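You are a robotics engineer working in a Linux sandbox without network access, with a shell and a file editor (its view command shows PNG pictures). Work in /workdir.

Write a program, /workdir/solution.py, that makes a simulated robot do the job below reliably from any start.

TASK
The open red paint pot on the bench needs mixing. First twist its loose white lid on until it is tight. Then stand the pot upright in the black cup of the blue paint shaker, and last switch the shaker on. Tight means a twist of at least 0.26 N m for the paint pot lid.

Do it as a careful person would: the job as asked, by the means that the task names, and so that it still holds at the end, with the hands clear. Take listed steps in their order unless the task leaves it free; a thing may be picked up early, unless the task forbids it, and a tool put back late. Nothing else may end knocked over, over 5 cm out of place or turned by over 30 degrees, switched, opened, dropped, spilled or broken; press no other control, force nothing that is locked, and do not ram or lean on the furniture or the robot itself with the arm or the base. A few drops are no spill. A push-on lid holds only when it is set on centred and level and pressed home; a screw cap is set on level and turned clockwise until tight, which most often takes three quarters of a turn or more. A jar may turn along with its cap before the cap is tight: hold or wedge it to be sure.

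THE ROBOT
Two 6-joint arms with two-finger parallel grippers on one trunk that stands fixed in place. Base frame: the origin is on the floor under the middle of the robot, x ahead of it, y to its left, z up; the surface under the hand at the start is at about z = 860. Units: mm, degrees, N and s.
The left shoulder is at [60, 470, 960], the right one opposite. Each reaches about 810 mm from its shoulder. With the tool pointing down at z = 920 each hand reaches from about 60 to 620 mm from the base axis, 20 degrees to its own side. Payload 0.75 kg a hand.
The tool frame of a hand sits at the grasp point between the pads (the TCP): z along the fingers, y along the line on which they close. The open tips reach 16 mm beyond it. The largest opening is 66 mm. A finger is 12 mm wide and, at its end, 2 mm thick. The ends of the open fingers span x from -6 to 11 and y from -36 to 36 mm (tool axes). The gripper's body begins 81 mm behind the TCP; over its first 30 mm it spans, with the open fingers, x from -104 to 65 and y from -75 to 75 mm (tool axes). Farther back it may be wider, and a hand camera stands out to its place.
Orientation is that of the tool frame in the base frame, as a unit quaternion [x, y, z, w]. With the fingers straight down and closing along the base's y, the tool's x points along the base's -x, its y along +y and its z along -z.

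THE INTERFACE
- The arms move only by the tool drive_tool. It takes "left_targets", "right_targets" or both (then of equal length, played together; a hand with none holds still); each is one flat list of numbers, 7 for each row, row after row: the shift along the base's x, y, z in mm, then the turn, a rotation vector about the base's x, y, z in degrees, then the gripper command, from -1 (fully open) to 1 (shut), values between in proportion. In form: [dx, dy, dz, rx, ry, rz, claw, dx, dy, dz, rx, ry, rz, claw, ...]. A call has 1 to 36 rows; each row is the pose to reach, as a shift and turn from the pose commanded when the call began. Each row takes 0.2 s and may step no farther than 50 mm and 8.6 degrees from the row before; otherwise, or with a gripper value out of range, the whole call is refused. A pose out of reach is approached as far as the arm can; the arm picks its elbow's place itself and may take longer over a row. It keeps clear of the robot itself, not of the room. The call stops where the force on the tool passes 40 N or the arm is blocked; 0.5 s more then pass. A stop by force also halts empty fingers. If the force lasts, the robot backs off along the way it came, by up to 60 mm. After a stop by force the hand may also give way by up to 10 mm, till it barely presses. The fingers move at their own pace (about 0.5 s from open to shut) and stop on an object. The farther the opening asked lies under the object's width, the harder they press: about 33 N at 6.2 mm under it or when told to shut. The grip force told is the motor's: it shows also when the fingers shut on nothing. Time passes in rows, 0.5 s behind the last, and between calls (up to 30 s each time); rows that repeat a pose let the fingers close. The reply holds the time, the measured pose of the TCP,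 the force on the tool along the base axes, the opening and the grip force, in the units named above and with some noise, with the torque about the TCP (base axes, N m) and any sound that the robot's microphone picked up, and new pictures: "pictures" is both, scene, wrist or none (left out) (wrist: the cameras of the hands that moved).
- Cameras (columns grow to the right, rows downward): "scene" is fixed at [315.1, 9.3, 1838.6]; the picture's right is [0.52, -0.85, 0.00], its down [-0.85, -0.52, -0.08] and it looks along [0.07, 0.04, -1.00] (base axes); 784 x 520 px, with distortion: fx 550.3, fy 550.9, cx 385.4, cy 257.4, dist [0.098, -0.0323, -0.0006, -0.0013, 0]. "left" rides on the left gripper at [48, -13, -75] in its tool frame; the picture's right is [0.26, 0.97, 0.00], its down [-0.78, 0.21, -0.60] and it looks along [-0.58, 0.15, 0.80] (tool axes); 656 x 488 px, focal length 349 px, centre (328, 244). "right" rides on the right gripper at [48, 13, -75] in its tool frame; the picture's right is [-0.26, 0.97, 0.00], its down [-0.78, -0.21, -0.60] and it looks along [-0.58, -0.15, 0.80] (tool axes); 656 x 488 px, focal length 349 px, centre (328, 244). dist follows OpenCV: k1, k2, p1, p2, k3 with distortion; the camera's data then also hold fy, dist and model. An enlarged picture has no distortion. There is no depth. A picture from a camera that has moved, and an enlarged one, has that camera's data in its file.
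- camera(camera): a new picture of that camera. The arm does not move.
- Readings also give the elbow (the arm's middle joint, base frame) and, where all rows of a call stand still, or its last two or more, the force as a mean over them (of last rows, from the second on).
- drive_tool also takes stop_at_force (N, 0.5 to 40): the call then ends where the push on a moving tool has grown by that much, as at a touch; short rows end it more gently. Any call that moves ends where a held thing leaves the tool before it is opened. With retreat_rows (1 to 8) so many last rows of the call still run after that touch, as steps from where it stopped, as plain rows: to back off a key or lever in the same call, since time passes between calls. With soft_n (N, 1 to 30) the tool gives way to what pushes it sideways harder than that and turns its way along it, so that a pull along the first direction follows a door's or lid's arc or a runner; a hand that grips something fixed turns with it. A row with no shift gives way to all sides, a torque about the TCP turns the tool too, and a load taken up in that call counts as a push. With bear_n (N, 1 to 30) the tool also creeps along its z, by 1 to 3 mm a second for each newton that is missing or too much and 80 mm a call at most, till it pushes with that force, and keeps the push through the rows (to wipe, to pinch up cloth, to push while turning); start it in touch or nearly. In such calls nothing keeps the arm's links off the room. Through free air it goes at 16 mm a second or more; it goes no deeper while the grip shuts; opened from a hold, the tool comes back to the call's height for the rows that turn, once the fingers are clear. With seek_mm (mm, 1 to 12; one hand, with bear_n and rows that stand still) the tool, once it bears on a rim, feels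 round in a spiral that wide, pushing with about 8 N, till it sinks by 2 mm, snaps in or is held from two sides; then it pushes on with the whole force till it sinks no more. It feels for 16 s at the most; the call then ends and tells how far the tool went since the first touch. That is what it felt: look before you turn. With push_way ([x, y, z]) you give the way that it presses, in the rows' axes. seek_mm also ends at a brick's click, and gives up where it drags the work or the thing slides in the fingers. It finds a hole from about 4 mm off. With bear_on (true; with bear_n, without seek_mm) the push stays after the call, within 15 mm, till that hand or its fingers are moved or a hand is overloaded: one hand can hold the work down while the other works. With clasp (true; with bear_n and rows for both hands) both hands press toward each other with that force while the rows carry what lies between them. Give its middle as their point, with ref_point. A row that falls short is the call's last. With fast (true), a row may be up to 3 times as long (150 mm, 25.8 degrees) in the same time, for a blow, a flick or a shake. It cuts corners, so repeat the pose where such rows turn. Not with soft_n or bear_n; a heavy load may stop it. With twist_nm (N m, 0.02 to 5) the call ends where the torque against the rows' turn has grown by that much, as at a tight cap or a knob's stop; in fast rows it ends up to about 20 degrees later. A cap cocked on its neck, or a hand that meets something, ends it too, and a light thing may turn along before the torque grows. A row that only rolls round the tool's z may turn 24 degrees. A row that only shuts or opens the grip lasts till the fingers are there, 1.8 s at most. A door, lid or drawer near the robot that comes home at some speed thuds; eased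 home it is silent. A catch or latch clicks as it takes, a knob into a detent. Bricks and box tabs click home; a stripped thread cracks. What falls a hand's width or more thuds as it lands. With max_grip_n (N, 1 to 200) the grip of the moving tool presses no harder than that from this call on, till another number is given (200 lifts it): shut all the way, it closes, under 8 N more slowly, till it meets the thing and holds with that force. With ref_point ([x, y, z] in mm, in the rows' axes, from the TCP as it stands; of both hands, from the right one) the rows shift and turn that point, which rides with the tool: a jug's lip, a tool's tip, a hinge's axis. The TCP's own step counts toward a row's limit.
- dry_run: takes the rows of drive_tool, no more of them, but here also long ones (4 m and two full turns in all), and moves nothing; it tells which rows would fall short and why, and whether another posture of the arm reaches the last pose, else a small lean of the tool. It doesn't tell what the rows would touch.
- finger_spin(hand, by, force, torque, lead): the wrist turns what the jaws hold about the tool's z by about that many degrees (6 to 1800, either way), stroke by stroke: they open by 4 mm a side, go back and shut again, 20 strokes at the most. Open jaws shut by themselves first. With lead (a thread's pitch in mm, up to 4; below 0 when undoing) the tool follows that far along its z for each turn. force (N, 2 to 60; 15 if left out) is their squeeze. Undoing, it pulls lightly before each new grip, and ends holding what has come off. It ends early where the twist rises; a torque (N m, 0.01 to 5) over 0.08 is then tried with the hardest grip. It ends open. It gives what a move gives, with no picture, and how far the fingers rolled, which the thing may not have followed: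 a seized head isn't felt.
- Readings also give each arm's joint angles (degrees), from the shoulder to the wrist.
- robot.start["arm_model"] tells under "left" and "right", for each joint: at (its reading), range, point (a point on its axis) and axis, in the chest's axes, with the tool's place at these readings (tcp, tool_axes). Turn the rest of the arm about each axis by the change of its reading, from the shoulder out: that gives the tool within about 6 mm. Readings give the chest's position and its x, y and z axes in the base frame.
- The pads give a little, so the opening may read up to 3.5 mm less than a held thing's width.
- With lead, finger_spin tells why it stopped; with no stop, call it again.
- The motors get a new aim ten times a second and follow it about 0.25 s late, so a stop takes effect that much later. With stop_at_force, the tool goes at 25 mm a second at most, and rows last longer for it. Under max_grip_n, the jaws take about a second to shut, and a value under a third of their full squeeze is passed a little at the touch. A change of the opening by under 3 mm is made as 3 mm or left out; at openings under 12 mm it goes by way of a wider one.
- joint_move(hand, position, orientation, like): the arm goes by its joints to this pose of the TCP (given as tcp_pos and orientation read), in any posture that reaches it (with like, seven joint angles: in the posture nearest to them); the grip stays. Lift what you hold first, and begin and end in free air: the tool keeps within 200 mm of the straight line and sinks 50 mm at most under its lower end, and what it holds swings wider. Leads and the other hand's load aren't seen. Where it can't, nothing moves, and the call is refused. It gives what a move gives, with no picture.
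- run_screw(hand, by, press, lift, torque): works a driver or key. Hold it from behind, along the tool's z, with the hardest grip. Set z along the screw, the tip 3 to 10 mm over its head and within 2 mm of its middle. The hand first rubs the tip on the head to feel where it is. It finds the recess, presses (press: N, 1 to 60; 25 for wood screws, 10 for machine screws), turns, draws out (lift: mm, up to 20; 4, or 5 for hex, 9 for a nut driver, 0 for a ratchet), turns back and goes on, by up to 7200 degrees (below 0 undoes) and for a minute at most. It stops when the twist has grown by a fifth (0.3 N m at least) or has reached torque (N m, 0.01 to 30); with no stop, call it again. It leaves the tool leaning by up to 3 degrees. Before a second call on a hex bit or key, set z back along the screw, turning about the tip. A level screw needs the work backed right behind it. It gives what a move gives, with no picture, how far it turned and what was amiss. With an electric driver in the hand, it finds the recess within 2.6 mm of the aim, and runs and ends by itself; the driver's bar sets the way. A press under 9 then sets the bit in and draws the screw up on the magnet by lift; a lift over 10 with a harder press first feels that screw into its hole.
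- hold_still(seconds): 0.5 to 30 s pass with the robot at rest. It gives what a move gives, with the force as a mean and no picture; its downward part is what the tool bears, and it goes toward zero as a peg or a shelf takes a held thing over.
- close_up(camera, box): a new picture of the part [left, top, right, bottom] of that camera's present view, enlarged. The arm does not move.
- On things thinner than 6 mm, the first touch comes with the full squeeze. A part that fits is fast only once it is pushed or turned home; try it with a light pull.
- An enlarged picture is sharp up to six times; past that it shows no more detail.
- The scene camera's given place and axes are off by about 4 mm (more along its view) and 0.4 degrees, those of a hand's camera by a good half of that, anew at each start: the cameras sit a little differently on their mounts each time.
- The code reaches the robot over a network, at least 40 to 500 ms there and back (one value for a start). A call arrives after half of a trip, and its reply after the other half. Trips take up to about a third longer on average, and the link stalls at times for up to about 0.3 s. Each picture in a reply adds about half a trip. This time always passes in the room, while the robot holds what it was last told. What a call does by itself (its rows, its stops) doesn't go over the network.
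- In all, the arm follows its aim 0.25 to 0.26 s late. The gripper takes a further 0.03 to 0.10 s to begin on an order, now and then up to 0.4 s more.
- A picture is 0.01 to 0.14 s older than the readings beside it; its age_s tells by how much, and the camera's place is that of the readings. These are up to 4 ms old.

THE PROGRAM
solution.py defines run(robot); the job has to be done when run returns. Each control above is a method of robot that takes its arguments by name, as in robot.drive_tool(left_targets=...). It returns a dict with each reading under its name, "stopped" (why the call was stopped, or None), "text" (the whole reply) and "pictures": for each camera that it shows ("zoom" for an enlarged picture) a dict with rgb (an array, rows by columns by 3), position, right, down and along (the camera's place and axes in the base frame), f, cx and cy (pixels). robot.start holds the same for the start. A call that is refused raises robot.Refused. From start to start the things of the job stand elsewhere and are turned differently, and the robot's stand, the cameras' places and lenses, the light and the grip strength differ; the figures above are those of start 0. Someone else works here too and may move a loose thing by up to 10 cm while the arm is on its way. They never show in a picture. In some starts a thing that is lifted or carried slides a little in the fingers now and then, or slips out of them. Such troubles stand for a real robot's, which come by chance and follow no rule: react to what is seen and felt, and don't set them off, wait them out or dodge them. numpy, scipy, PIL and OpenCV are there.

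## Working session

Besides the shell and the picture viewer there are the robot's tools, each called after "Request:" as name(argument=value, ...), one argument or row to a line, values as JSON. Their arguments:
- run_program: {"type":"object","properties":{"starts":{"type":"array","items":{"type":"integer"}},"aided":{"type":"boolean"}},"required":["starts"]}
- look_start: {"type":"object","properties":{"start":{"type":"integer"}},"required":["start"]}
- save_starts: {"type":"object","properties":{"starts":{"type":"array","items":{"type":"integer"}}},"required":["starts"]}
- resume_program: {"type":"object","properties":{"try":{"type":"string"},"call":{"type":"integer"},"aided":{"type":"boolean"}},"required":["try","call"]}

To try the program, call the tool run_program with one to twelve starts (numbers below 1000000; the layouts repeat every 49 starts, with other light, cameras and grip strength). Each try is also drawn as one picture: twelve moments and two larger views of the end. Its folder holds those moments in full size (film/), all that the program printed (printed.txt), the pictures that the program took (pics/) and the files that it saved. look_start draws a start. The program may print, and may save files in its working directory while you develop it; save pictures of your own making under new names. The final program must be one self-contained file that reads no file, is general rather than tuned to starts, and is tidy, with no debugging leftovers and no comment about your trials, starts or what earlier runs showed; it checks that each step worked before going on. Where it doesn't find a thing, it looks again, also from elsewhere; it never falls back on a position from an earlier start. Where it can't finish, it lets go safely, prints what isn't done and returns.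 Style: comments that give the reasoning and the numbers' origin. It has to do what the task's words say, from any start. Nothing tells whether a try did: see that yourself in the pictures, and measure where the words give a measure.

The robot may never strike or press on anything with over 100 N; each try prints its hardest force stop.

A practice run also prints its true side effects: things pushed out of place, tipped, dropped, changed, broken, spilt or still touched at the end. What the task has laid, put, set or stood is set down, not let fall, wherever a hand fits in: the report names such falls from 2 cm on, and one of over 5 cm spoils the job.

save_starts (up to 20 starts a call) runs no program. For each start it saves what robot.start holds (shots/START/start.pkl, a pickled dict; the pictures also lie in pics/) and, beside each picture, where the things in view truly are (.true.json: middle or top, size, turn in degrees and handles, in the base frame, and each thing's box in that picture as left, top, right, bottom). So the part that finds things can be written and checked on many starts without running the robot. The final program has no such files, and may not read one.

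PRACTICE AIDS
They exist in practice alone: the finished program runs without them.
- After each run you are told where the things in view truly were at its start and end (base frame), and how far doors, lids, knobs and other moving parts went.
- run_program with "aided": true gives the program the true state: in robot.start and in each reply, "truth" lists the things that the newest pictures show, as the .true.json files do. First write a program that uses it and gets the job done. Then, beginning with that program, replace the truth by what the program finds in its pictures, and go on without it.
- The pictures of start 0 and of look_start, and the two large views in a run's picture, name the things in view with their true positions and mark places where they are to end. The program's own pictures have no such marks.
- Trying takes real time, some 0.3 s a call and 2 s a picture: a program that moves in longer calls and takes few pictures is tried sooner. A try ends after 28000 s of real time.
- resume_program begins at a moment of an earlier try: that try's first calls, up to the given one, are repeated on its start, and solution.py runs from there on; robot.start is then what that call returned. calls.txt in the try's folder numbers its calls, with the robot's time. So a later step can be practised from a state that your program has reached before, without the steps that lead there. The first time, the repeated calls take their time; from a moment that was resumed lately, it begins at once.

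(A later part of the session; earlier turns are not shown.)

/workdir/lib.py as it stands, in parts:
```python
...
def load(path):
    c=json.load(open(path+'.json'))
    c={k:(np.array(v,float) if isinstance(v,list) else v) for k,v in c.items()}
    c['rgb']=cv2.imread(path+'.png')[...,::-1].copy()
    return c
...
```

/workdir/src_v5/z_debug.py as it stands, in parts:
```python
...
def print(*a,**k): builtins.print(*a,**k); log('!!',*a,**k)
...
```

```bash
cd /workdir && cp solution_final_candidate.py solution.py; d=$(ls -d runs/*_start0 | tail -1); echo $d; python3 - $d <<'EOF'
import numpy as np,sys
X=np.arange(-110,81,2.);Y=np.arange(-90,91,2.);Z=np.arange(-150,21,2.)
for w in (34,12):
    v=np.load(sys.argv[1]+f'/votes{w}.npy')<1
    print('opening',w,' max x per (z rows, y columns)'); ys=np.arange(-80,81,10); print('     ',*['%4d'%y for y in ys])
    for z in range(10,-141,-10):
        k=np.searchsorted(Z,z); row=[]
        for y in ys:
            c=v[:,np.searchsorted(Y,y),k]; row.append('%4d'%X[c].max() if c.any() else '   .')
        print('%5d'%z,*row)
EOF
```

```text
runs/063_start0
opening 34  max x per (z rows, y columns)
       -80  -70  -60  -50  -40  -30  -20  -10    0   10   20   30   40   50   60   70   80
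   10    .    .    .    .    .    .    8    .    .    .    8    .    .    .    .    .    .
    0    .    .    .    .    .    .   10    0    .    .   10    2    .    .    .    .    .
  -10    .    .    .    .    .   12   12    0    .    .   14   12    .    .    .    .    .
  -20    .    .    .    .    0   14   12    4    .    .   16   16    2    .    .    .    .
  -30    .    .    .   10   16   18   14    2    .    .   18   18   18   -8    .    .    .
  -40    .    .   18   14   22   22   20   -2   20   18   20   28   22   18    .    .    .
  -50    .    .   16   22   26   28    2   -4   20   18   30   30   28   12   -2    .    .
  -60    .   14   22   16   18   26   10   48   46   30   30   28   28    8   -4    .    .
  -70    .   14   12   24   20   20   12   54   34   34   14   34   20   10   10   12    6
  -80    .   14   18   20   16   22   58   62   28   30   34   32   20   18   20   18    8
  -90    .   16   18   18   12   26   28   56   30   30   30   30   26   22   20   18    8
 -100    .   -4   16   18   16   24   28   30   28   28   28   22   16   18   16    8    .
 -110    .    .   -4    2    4   20   28   30   28   32   28   14   10    4    .    .    .
 -120    .    .    .    .    .    8   10   14   26   30   28   26  -14  -18    .    .    .
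 -130    .    .    .    .    .   14   24   24   18   18   10    2   -8  -16    .  -52  -54
 -140    .    .    .    .    .   10   24   22   28   22   14    4   -6  -20  -38  -44  -42
opening 12  max x per (z rows, y columns)
       -80  -70  -60  -50  -40  -30  -20  -10    0   10   20   30   40   50   60   70   80
   10    .    .    .    .    .    .    .    .    .    8    .    .    .    .    .    .    .
    0    .    .    .    .    .    .    .   12    .   12    6    .    .    .    .    .    .
  -10    .    .    .    .    .    .    .   14   20   16   12    .    .    .    .    .    .
  -20    .    .    .    .    .    .   16   16   -8   22   16    .    .    .    .    .    .
  -30    .    .    .    .    .   18   20   22   24   20   18   14    8    .    .    .    .
  -40    .    .    .   14    .   24   26   20   24   20   26   20   16    .    .    .    .
  -50    .    .   20   10   -2   26   28   24   14   26   32   26   10   -2    .    .    .
  -60    .   20   22    4   24   24   24   24   28   40   34   24   10    2  -12    .    .
  -70    .   22   24   16   28   30   20   56   30   28   22   22    8    8    8   10    .
  -80    .   22   20   24   28   26   58   62   52   28   28   20   20   20   22   16    8
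  -90    .   18   22   24   26   28   64   58   30   30   30   28   24   22   20   16    6
 -100    .   14   16   18   20   24   26   30   30   42   32   24   22   18   16    .    .
 -110    .    .    6    6    4   20   30   30   32   32   28   26   12   -6    .    .    .
 -120    .    .    .    .   -2   16   38   32   30   30   28   12  -12  -18    .    .    .
 -130    .    .    .    .    .   12   38   38   32   16    6    2   -8  -16    .    .    .
 -140    .    .    .    .    .    8   32   34   28   22   12    4  -18  -20  -26    .    .
```

```bash
cd /workdir && ls && wc -l src/*.py && cat src/e_job.py
```

```text
b.sh
base.py
build.sh
bx.sh
ed.py
exp.py
fing.py
kin.py
lib.py
mont.py
off.py
pics
reg.py
rep.py
runs
shots
solution.py
solution_final_candidate.py
src
src_v1
src_v2
src_v3
src_v4
src_v5
start0
swrep.py
t1.py
t10.py
t2.py
t3.py
t4.py
t5.py
t6.py
t7.py
t8.py
t9.py
t_find.py
t_fing.py
t_fr.py
t_held.py
t_id.py
t_id2.py
t_k.py
t_reg.py
t_sh.py
t_sh2.py
t_sw.py
tab.py
  252 src/a_head.py
  301 src/b_hand.py
  162 src/c_round.py
   44 src/d_cell.py
  498 src/e_job.py
   24 src/x_carve.py
   36 src/x_cell.py
    5 src/x_exp.py
    2 src/x_model.py
   27 src/x_probe.py
   18 src/x_round.py
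   26 src/x_sw.py
   82 src/z_debug.py
   29 src/z_fault.py
   25 src/z_seton.py
 1531 total


# --------------------------------------------------------------------------------------------
# The job
# --------------------------------------------------------------------------------------------

PARK = np.array([250.0, 470, 1160])      # the left hand, out of the fixed camera's way; mirrored for the right
REST = np.array([280.0, -200, 1100])     # the right hand waiting, clear of the left one and the spray booth
LOOKOUT = np.array([300.0, -40, 1100])   # from here the right hand's camera sees the middle of the bench
# Where the two hands meet on the pot (the lid's middle): the lowest place where the right
# gripper, which reaches 104 mm below its fingers when level, clears the things on the bench.
MEETING = np.array([340.0, 140, 1077])
FROM_RIGHT = attitude(80, 0, 180)
PERCH = 32 * UP + 4 * FROM_RIGHT[:, 2]   # the lid from the right TCP, when those fingers are low on the pot
TRAVEL = 1000.0                          # at this height a held pot's foot clears the 70 mm figures
LID_OPENING = 46.0                       # 8 mm of room on each side of the lid
# The lid's middle in the left tool's frame, for the twist and for the cup. The tips stay 4 mm over
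# its lower edge: on the pot's shoulder they would jam, which feels just like a tight lid.
UPRIGHT_SEAT, SLANTED_SEAT = np.array([0, 0, 13.5]), np.array([0, 0, 8.5])
# The wrist's reading includes its friction, which is measured and taken off. The aim lies well
# over the 0.26 N m that the task asks for, and under the 0.4 N m at which the pads slip.
TWIST_AIM, TWIST_ENOUGH = 0.33, 0.28
PADDLE = np.array([-84.0, -28, -51.5])   # the switch's paddle at TOUCH, from the cup, in the shaker's axes


class Job:
    """The left hand handles the lid and the switch; the right holds the pot against the twist."""

    def __init__(self, robot):
        self.cell = Cell(robot)
        self.left, self.right = self.cell.left, self.cell.right
        self.seat = self.up = None       # the held lid's middle and axis, in the left tool's frame
        self.perch = PERCH               # the lid's middle from the right TCP, while that holds the pot
        self.radius = LID_RADIUS         # the lid's radius as the left camera sees it
        self.width = 2 * LID_RADIUS - 1.5    # and its width as the left fingers feel it; the pads give
        self.home = None                 # where the lid lay and the hand's axes there: a free spot
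        self.cup = self.yaw = None
        self.misses = 0                  # how often the lid has stopped on the pot's rim
        self.tight = self.stood = False

    # ---- looking

    def park(self):
        left = self.left
        if left.position[2] < TRAVEL + 20:       # up and a little inward, as the arm may be stretched
            inward = unit(left.arm.shoulder[:2] - left.position[:2])
            left.move(np.append(left.position[:2] + 25 * inward, TRAVEL + 30))
        if self.cell.map:
            left.wind(0)
        else:
            self.right.move(PARK * [1, -1, 1], attitude(0))
        left.move(PARK, attitude(0))

    def survey(self):
        self.park()
        self.cell.survey()

    def search(self, score, z, least, order=list):
        """Yields where a thing may be: as the fixed camera sees it, then as the left hand does from three places."""
        yield from order(scan(score, self.cell.views, z, least))
        for y in (340, 170, 10) if self.left.upright else ():
            self.left.move(np.array([280, y, TRAVEL + 60]), attitude(0))
            yield from order(scan(score, [self.left.look()], z, least + 0.15))      # more look-alikes from here

    def open_pot(self):
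        return next(self.search(mouth_score, BENCH + POT_HEIGHT, 0.75), None)

    def find_lid(self, height):
        """The loose lid, or the one on the red pot, by the height of its middle.

        From above, the lids of the other pots look the same. The hand's camera tells them apart.
        """
        left = self.left
        left.opening = LID_OPENING
        for guess in self.search(lid_score, BENCH + height, 0.6, lambda found: sorted(found, key=left.arm.distance)):
            if self.cell.clutter(guess + ring(32)).mean() > 0.6:      # no bare wood round it: part of a machine
                continue
            axes = attitude(left.arm.heading(guess))
            short = max(0, left.arm.distance(guess) - 500)      # an upright hand reaches 560 mm up here
            left.move(np.append(guess[:2], TRAVEL) + short * axes[:, 0], axes)
            picture = left.look()
            place, score = fit(lid_score, picture, guess, 10)
            if score > 0.75 and (height < LID_HEIGHT or redness(picture, place) > 0.14):
                return place
        raise Trouble("the lid isn't to be seen")

    def find_shaker(self):
        cup = next(self.search(cup_score, CUP_MIDDLE, 0.5), None)
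        if cup is None:
            raise Trouble("the shaker's cup isn't to be seen")
        picture = self.cell.close_up(cup, 130)
        self.yaw = shaker_yaw(picture, cup)
        self.cup = fit(cup_score, picture, cup, 3, yaw=self.yaw)[0]

    def lid_in_cup(self):
        """Where the fixed camera sees the white lid of a pot that stands in the cup, or None."""
        top = np.append(self.cup[:2], CUP_FLOOR + LID_SEATED + LID_HEIGHT / 2)
        picture = self.cell.close_up(top, 90)
        points = top + lattice(*[np.arange(-28, 28.1, 0.5)] * 2, [0])[:, :, 0]
        # In its weakest colour the lid is over three times as bright as the cup, the shaker and the bench.
        weakest = picture.rgb.min(-1)
        white = points[picture.drape(weakest, points) > 2.2 * np.median(weakest)]
        if len(white) * 0.5 ** 2 < 0.7 * np.pi * LID_RADIUS ** 2:
            return None
        # The label and the pot's play put the patch up to 8 mm aside, and a running shaker as much again.
        return white.mean(0) if np.linalg.norm(white.mean(0) - top) < (18 if self.stood else 10) else None

    def running(self):
        """A running shaker swings its cup by 3 mm each way; at rest the lid's place is steady to 0.1 mm."""
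        places = []
        for _ in range(8):
            places += [place for place in [self.lid_in_cup()] if place is not None]
            if len(places) > 1 and np.ptp(places, axis=0).max() > 1.5:
                return True
        return False

    def fit_lid(self, picture, guess, reach, axis):
        """The lid near the left fingers; the guess if it doesn't show well."""
        middle, score = fit_in_space(near_lid_score, picture, guess, reach, axis=axis, radius=self.radius)
        return middle if score > 0.6 else guess

    def see_lid(self, picture):
        """Measures the lid between the left fingers afresh, as it may slide. Gives the picture back."""
        left = self.left
        if not left.holding:
            raise Trouble("the lid slipped out of the fingers")
        self.seat = left.axes.T @ (self.fit_lid(picture, self.lid, 5, left.axes @ self.up) - left.position)
        return picture

    @property
    def lid(self):
        return self.left.position + self.left.axes @ self.seat

    # ---- the left hand with the lid

    def lean_for(self, *places):
        """How far the fingers must lean outward to work at these places."""
        beyond = max(self.left.arm.distance(place) for place in places) - 545    # upright, the arm ends at 587
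        if beyond > 130:
            raise Trouble("the lid or the pot is out of reach")
        return 0.0 if beyond < 0 else min(12 + 0.3 * beyond, 30)      # past 30 the camera gets too low

    def carry(self, lid, axes, **options):
        self.left.move(lid - axes @ self.seat, axes, **options)

    def lift(self, z, speed=20.0):
        self.left.move(self.left.position + (z - self.lid[2]) * UP, speed=speed)

    def unwind(self):
        """Gives an upright wrist room to turn either way."""
        if self.left.upright:
            self.left.wind(0)

    def pick(self, place, lean):
        """Takes a level lid by its side, with the fingers turned away from whatever stands near."""
        left = self.left
        on_bench = place[2] < BENCH + LID_HEIGHT
        # Leaning pads meet the lid farther along x. On the bench the tips go down to its lower edge.
        seat = UPRIGHT_SEAT - 4 * on_bench * UP + np.sin(np.radians(lean)) * np.array([10, 0, 4])
        hull = np.array([[x, side * (LID_OPENING / 2 + 2 + 0.6 * back + room), TIP - back]
                         for x in (-12, -4, 4, 12) for side in (-1, 1) for back in range(0, 60, 6) for room in (0, 5)])

        def crowding(offset):
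            axes = attitude(left.arm.heading(place) + offset, 90 - lean)
            return self.cell.clutter(place + (hull - seat) @ axes.T).mean() + abs(offset) / 2000
        offset = min(np.arange(-90, 91, 10) * (0.4 if lean else 1), key=crowding)
        axes = attitude(left.arm.heading(place) + offset, 90 - lean)
        for back in (45, 0):
            left.hover(seat + back * UP, place, axes, 20)
            place, score = fit(lid_score, left.look(), place, 8)
            if score < 0.7:
                raise Trouble("the lid has been moved")
        beyond = 7 * on_bench
        height = left.sink(seat, place - beyond * UP) - beyond
        if abs(height) > 5.5:
            raise Trouble("the fingers don't get down round the lid")
        if on_bench and lean < 20:       # a camera that looks flatter would magnify the touch's error
            left.touched(BENCH)
        self.seat, self.up = seat, left.axes.T @ UP
        self.home = self.home or (place, axes)
        left.grip(0)
        if not 26 < left.width < 32:     # the pads give, so 30 mm may read up to 3.5 mm less (task sheet)
            raise Trouble("the fingers didn't close on the lid")
        if on_bench:
            self.width = left.width
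        # Blur and shading shift an edge a little. While the lid's height is still known, learn
        # its seeming radius, from which its distance is told later.
        picture = left.look()
        place = fit(near_lid_score, picture, place, 4)[0]
        *shift, self.radius = climb(lambda x: near_lid_score(picture, place + x[:2] @ LEVEL, 1.0, radius=x[2]),
                                    np.array([0, 0, LID_RADIUS]), 0.3)
        self.seat = left.axes.T @ (place + shift @ LEVEL - left.position)

    def see_mouth(self, mouth, axes):
        """Holds the lid where the camera sees the pot's mouth past it; gives the mouth, or None."""
        self.carry(mouth - axes @ [12, 0, 51], axes)
        mouth, score = fit(mouth_score, self.see_lid(self.left.look()), mouth, 12)
        return mouth if score > 0.6 else None

    def start_thread(self, mouth, axes):
        """Sets the lid on the pot and gives it its first turn; tells whether it went over the neck."""
        left = self.left
        rest = mouth + (LID_RESTS - POT_HEIGHT) * UP
        left.hover(self.seat, rest, axes, 12)
        self.see_lid(left.look())
        # The neck takes the lid within 1.4 mm. A lid that misses stops on the rim, 4.5 mm too high.
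        seated = -3 < left.sink(self.seat, rest - 6 * UP, across=0.55) - 6 < 2.2
        if seated:
            # Only a press of some 7 N keeps the light pot from turning along on the bench.
            left.swing(2.2)
            if left.upright:
                left.roll(150, step=12)
            else:
                left.drive([np.append(np.zeros(3), -7 * row * UP @ left.tilt) for row in range(1, 11)],
                           ref_point=(left.read_pose[1] @ self.seat).tolist())
            left.swing(-2.2)
        self.lift(rest[2] + 30, speed=6)
        return seated

    def cap(self, mouth):
        """Ends with the pot hanging from its lid in the left hand."""
        left = self.left
        place = self.find_lid(LID_HEIGHT / 2)
        lean = self.lean_for(place, mouth)
        self.pick(place, lean)
        self.lift(TRAVEL - 40)
        for _ in range(5):
            # Upright, the wrist starts where it has 160 degrees to go and the gripper's long side
            # sweeps round on the robot's side. Leaning, the whole hand swings about the pot.
            axes = attitude(left.arm.heading(mouth) + (35 if lean else -15), 90 - lean)
            mouth = self.see_mouth(mouth, axes)
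            if mouth is None:
                self.survey()
                mouth = self.open_pot()
                if mouth is None or self.lean_for(mouth) > lean:
                    break
            # One camera tells distance least well, so after a miss aim a little nearer, then farther.
            elif not self.start_thread(mouth + (0, 1.2, -1.2)[self.misses % 3] * axes[:, 0] * [1, 1, 0], axes):
                self.misses += 1
            elif self.see_mouth(mouth, left.axes) is None:      # the pot has come along
                return
            else:
                self.unwind()
        raise Trouble("the lid didn't go on the pot")

    # ---- both hands

    def ready_right(self):
        """Brings the right hand level, into the posture from which it reaches the meeting place."""
        right = self.right
        if right.upright:
            # Once level, its camera sees little of the bench, so it learns its error beforehand.
            right.move(LOOKOUT, attitude(0))
            right.look()
            right.move(PARK * [1, -1, 1], attitude(0))
            # By the arm's model, this is the posture that gets from REST to the pot within its joints' ranges.
            self.cell.call("joint_move", hand="right", position=REST.tolist(), like=[22, -21, 0, 144, 108, 64, 53],
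                           orientation=Rotation.from_matrix(FROM_RIGHT).as_quat().tolist())
            right.aim = FROM_RIGHT
            right.foresee(right.joints)

    def to_meeting(self):
        left = self.left
        if self.lid[2] < TRAVEL:
            self.lift(TRAVEL)
        self.unwind()
        # Turn about the vertical only, till the fingers close along 55 degrees, across the left arm's line.
        side = np.degrees(np.arctan2(left.axes[1, 1], left.axes[0, 1]))
        self.carry(MEETING, righted(turn([0, 0, (55 - side + 90) % 180 - 90]) @ left.axes, self.up))
        self.see_lid(left.look())

    def hold_body(self):
        """The right hand takes the pot low on its body, well under the left one's fingers."""
        right = self.right
        along, right.opening = FROM_RIGHT[:, 2], OPEN
        foot = self.lid - (LID_RESTS + LID_SEATED) / 2 * UP
        grasp = self.lid - PERCH
        # The bench gives the hand's tilt, and the pot itself the way to it.
        for away in (20 * UP - 120 * along, -60 * along):
            right.settle(grasp + away, FROM_RIGHT, across=3, height=4)
            seen, score = fit_in_space(body_score, right.look(), foot, 30)
            if score > 0.55:
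                right.shift = right.shift + foot - seen
        if score < 0.55 and not right.located:
            raise Trouble("the right hand's camera doesn't find the pot")
        right.settle(grasp, FROM_RIGHT, speed=15)
        right.grip(0)
        self.perch = self.lid - right.position
        if not 27 < right.width < 34:
            raise Trouble("the right hand didn't get the pot")

    def release_body(self):
        right = self.right
        right.grip(OPEN)
        right.move(right.position - 80 * FROM_RIGHT[:, 2], speed=20)
        right.move(REST, FROM_RIGHT)

    def open_over_lid(self, wrist):
        """The left hand lets go of the pot, which the right one holds, and winds its last joint."""
        left, right = self.left, self.right
        if not right.holding:
            raise Trouble("the pot slipped out of the right hand")
        left.grip(LID_OPENING)
        over = right.position + self.perch + 35 * UP
        left.move(np.append(left.position[:2], over[2]), speed=15)
        if not left.upright:
            left.move(over, righted(left.axes, UP, -UP))
        left.wind(wrist)

    def regrip(self, axes, seat, leeway=1.0):
        """Takes the lid anew. The pot is 2 mm wider, so the fingers' opening tells if they are too low."""
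        left, right = self.left, self.right
        for attempt in range(4):
            # The camera sees little of the bench here; only the lid's place from the hand matters.
            for height, reach in ((35, 24), (14, 6))[attempt > 0:]:      # a new posture shifts it by up to 20 mm
                left.hover(seat, right.position + self.perch, axes, height)
                self.perch = self.fit_lid(left.glance(), right.position + self.perch, reach, UP) - right.position
            if left.sink(seat, right.position + self.perch + attempt * UP, across=0.7) < 3:
                self.seat, self.up = left.axes.T @ (right.position + self.perch - left.position), left.axes.T @ UP
                left.grip(0)
                if abs(left.width - self.width) < leeway:
                    return
                left.grip(LID_OPENING)
            left.move(left.position + 14 * UP, speed=15)
        raise Trouble("the left hand didn't get the lid")

    def tighten(self):
        """Turns the lid till it resists hard, and then does so at once under a fresh grip too.

        A wrist that has drifted off the lid's axis also meets resistance; a fresh grip ends that.
        """
        left = self.left
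        for _ in range(6):
            self.open_over_lid(56)       # from this reading the wrist has 210 degrees to go
            twists = []
            for _ in range(3):           # open fingers feel only the wrist's own friction
                left.roll(2, rest=2)
                twists.append(left.twist)
            friction = np.clip(np.mean(twists), 0.03, 0.1)
            self.regrip(attitude(0), UPRIGHT_SEAT)       # across the right fingers, so the pot can't swivel
            twists = []
            while left.joints[6] > -160 and max(twists, default=0) < TWIST_AIM and left.width > self.width - 2:
                # Once it seats, the twist grows by 0.02 N m a degree.
                left.roll(12 if len(twists) > 3 and twists[-1] < 0.13 else 4, rest=3)
                twists.append(left.twist - friction)
                if len(twists) > 3 and min(twists[-4:]) > TWIST_ENOUGH - 0.05 and twists[-1] < twists[-4] + 0.03:
                    break                # no longer rising: the pads slip, or the hand is off the axis
            # A tight lid resists within the first two steps, which only wind up the soft wrist.
            if max(twists[:2], default=0) > 0.2 and max(twists[:5]) > TWIST_ENOUGH:
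                print(f"The lid holds against a twist of {max(twists):.2f} N m.")
                self.tight = True
                return
        raise Trouble("the lid didn't get tight")

    # ---- the shaker

    def stand_in_cup(self):
        left = self.left
        for _ in range(4):
            # Only nearly level fingers reach the cup; 12 degrees off the arm's line the wrist is in range.
            axes = righted(attitude(left.arm.heading(self.cup) + 12, 30, 180), self.up)
            over = (CUP_FLOOR - CUP_MIDDLE + LID_SEATED + 45) * UP
            # From 100 mm short of it the cup shows beyond the lid, half of its outline against blue.
            self.carry(self.cup + over - 100 * unit(axes[:, 2] * [1, 1, 0]), axes)
            cup, score = fit(cup_score, left.look(), self.cup, 15, yaw=self.yaw)
            if score < 0.3:
                self.carry(MEETING, axes)
                self.cell.survey()
                self.find_shaker()
                continue
            axes = righted(axes, self.up)
            self.carry(cup + over, axes)
            left.hover(self.seat - LID_SEATED * self.up, np.append(cup[:2], CUP_FLOOR), axes, 26)
            # The pot has 3 mm of room and may hang askew: steer by its foot and the cup's near edge as seen.
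            picture, axis = self.see_lid(left.glance()), left.axes @ self.up
            seen, score = fit(cup_score, picture, cup, 5, yaw=self.yaw)
            floor = np.append((seen if score > 0.18 else cup)[:2], CUP_FLOOR)
            seen, score = fit(foot_score, picture, self.lid - LID_SEATED * axis, 5, axis=axis)
            foot = left.axes.T @ ((seen if score > 0.6 else self.lid - LID_SEATED * axis) - left.position)
            # Pressing the cup down would start the motor, so stop just over its floor.
            if left.sink(foot, floor + 4.5 * UP, across=0.8) < 3.5:
                left.grip(50)
                left.move(left.position - 60 * left.axes[:, 2], speed=15)
                return
            self.lift(CUP_RIM + LID_SEATED + 30, speed=8)
        raise Trouble("the pot didn't go into the cup")

    def pot_into_cup(self):
        self.ready_right()
        mouth = self.open_pot()
        if mouth is not None:
            self.tight = False
            self.cap(mouth)
        else:
            place = self.find_lid(LID_SEATED + 1.5)
            self.pick(place, self.lean_for(place))
        self.to_meeting()
        self.hold_body()
        self.tighten()
        # An upright hand doesn't reach the cup, so take the lid again at a slant, with the camera on top.
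        self.open_over_lid(-140)
        self.regrip(attitude(-35, 30, 180), SLANTED_SEAT)
        self.release_body()
        self.stand_in_cup()

    def switch_on(self):
        """Pinches the paddle by its sides and lifts it from TOUCH to RUN."""
        left = self.left
        frame = turn([0, 0, self.yaw])
        paddle = self.cup + frame @ PADDLE
        # The steepest fingers that reach with the elbow still bent keep the camera over the pots.
        for pitch in range(66, 45, -3):
            along = attitude(left.arm.heading(paddle) + 15, pitch)[:, 2]
            across = unit(frame[:, 1] - along * (along @ frame[:, 1]))
            axes = np.stack([np.cross(across, along), across, along], 1)
            grasp = paddle - axes @ [4, 0, 8]
            joints, miss = left.solve(grasp, axes, np.array([45.0, 45, 0, 60, 0, 50, 45]))
            if miss < 1 and joints[3] > 42:
                break
        left.opening = 34
        left.move(grasp - 90 * along + 50 * UP, axes)
        for back in (70, 25):
            left.settle(grasp - back * along, axes, across=2.5, height=3)
            left.look()
        left.settle(grasp, axes, speed=10)
        left.grip(0, max_grip_n=10)      # lightly, so that the 12 mm paddle can turn between the pads
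        pinched, clicks, start = 7 < left.width < 17, self.cell.clicks, left.position[2]
        # The paddle's whole travel is 15 mm, but the stretched arm gives by several mm a newton.
        try:
            for _ in range(10):
                if not pinched or self.cell.clicks > clicks or left.position[2] > start + 14:
                    break
                left.drive([np.append(share * 6 * UP, np.zeros(3)) for share in (0.5, 1, 1)])
        finally:
            # The fingers' flanks hang as low as a pot's lid here, so open little and leave upward. By the
            # arm's model a steeper way would straighten the elbow, whose friction then reads as a force.
            left.grip(26, max_grip_n=200)
            left.move(left.position - 45 * along + 20 * UP, speed=15)

    # ---- the whole

    def free_hands(self):
        """After a failed step: sets down whatever is held, where the lid lay, and opens both hands."""
        left, right = self.left, self.right
        if left.holding and not right.holding and left.axes[2, 0] > 0.7:     # so slanted, it can't get down
            self.to_meeting()
            self.hold_body()
        if right.holding:
            self.open_over_lid(50)
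            self.regrip(attitude(0), UPRIGHT_SEAT, leeway=5)
        if not right.upright and right.position[1] > REST[1] + 60:
            self.release_body()
        if left.holding:
            place, axes = self.home
            self.lift(max(self.lid[2], TRAVEL - 20))
            self.unwind()
            axes = righted(axes, self.up)
            self.carry(np.append(place[:2], TRAVEL - 20), axes)
            left.look()
            # The pot may or may not hang under the lid: feel for the bench from over its height.
            left.hover(self.seat, place, axes, LID_RESTS)
            left.sink(self.seat, place, across=3)
        if left.opening == 0:
            left.grip(LID_OPENING, max_grip_n=200)

    def advance(self):
        """Looks at the bench and does the next thing that is wanting; tells whether all is done."""
        self.free_hands()
        self.survey()
        self.find_shaker()
        self.stood = self.tight and self.lid_in_cup() is not None
        if not self.stood:
            self.pot_into_cup()
        elif self.running():
            return True
        else:
            self.switch_on()
        return False


def run(robot):
    job = Job(robot)
    for _ in range(12):      # three rounds do the job when nothing goes wrong
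        try:
            if job.advance():
                print("Done: the lid is tight, the pot stands in the cup and the shaker runs.")
                return
        except Trouble as trouble:
            print(f"Trouble: {trouble}.")
        if job.misses >= 10:      # the lid doesn't fit as it lies, and more tries would put the open pot at risk
            break
    try:
        job.free_hands()
        job.park()
    except Trouble as trouble:
        print(f"Trouble: {trouble}.")
    steps = (("tightening the lid", job.tight), ("standing the pot in the cup", job.stood), ("switching on", False))
    print("Not done:", ", ".join(step for step, done in steps if not done))
```

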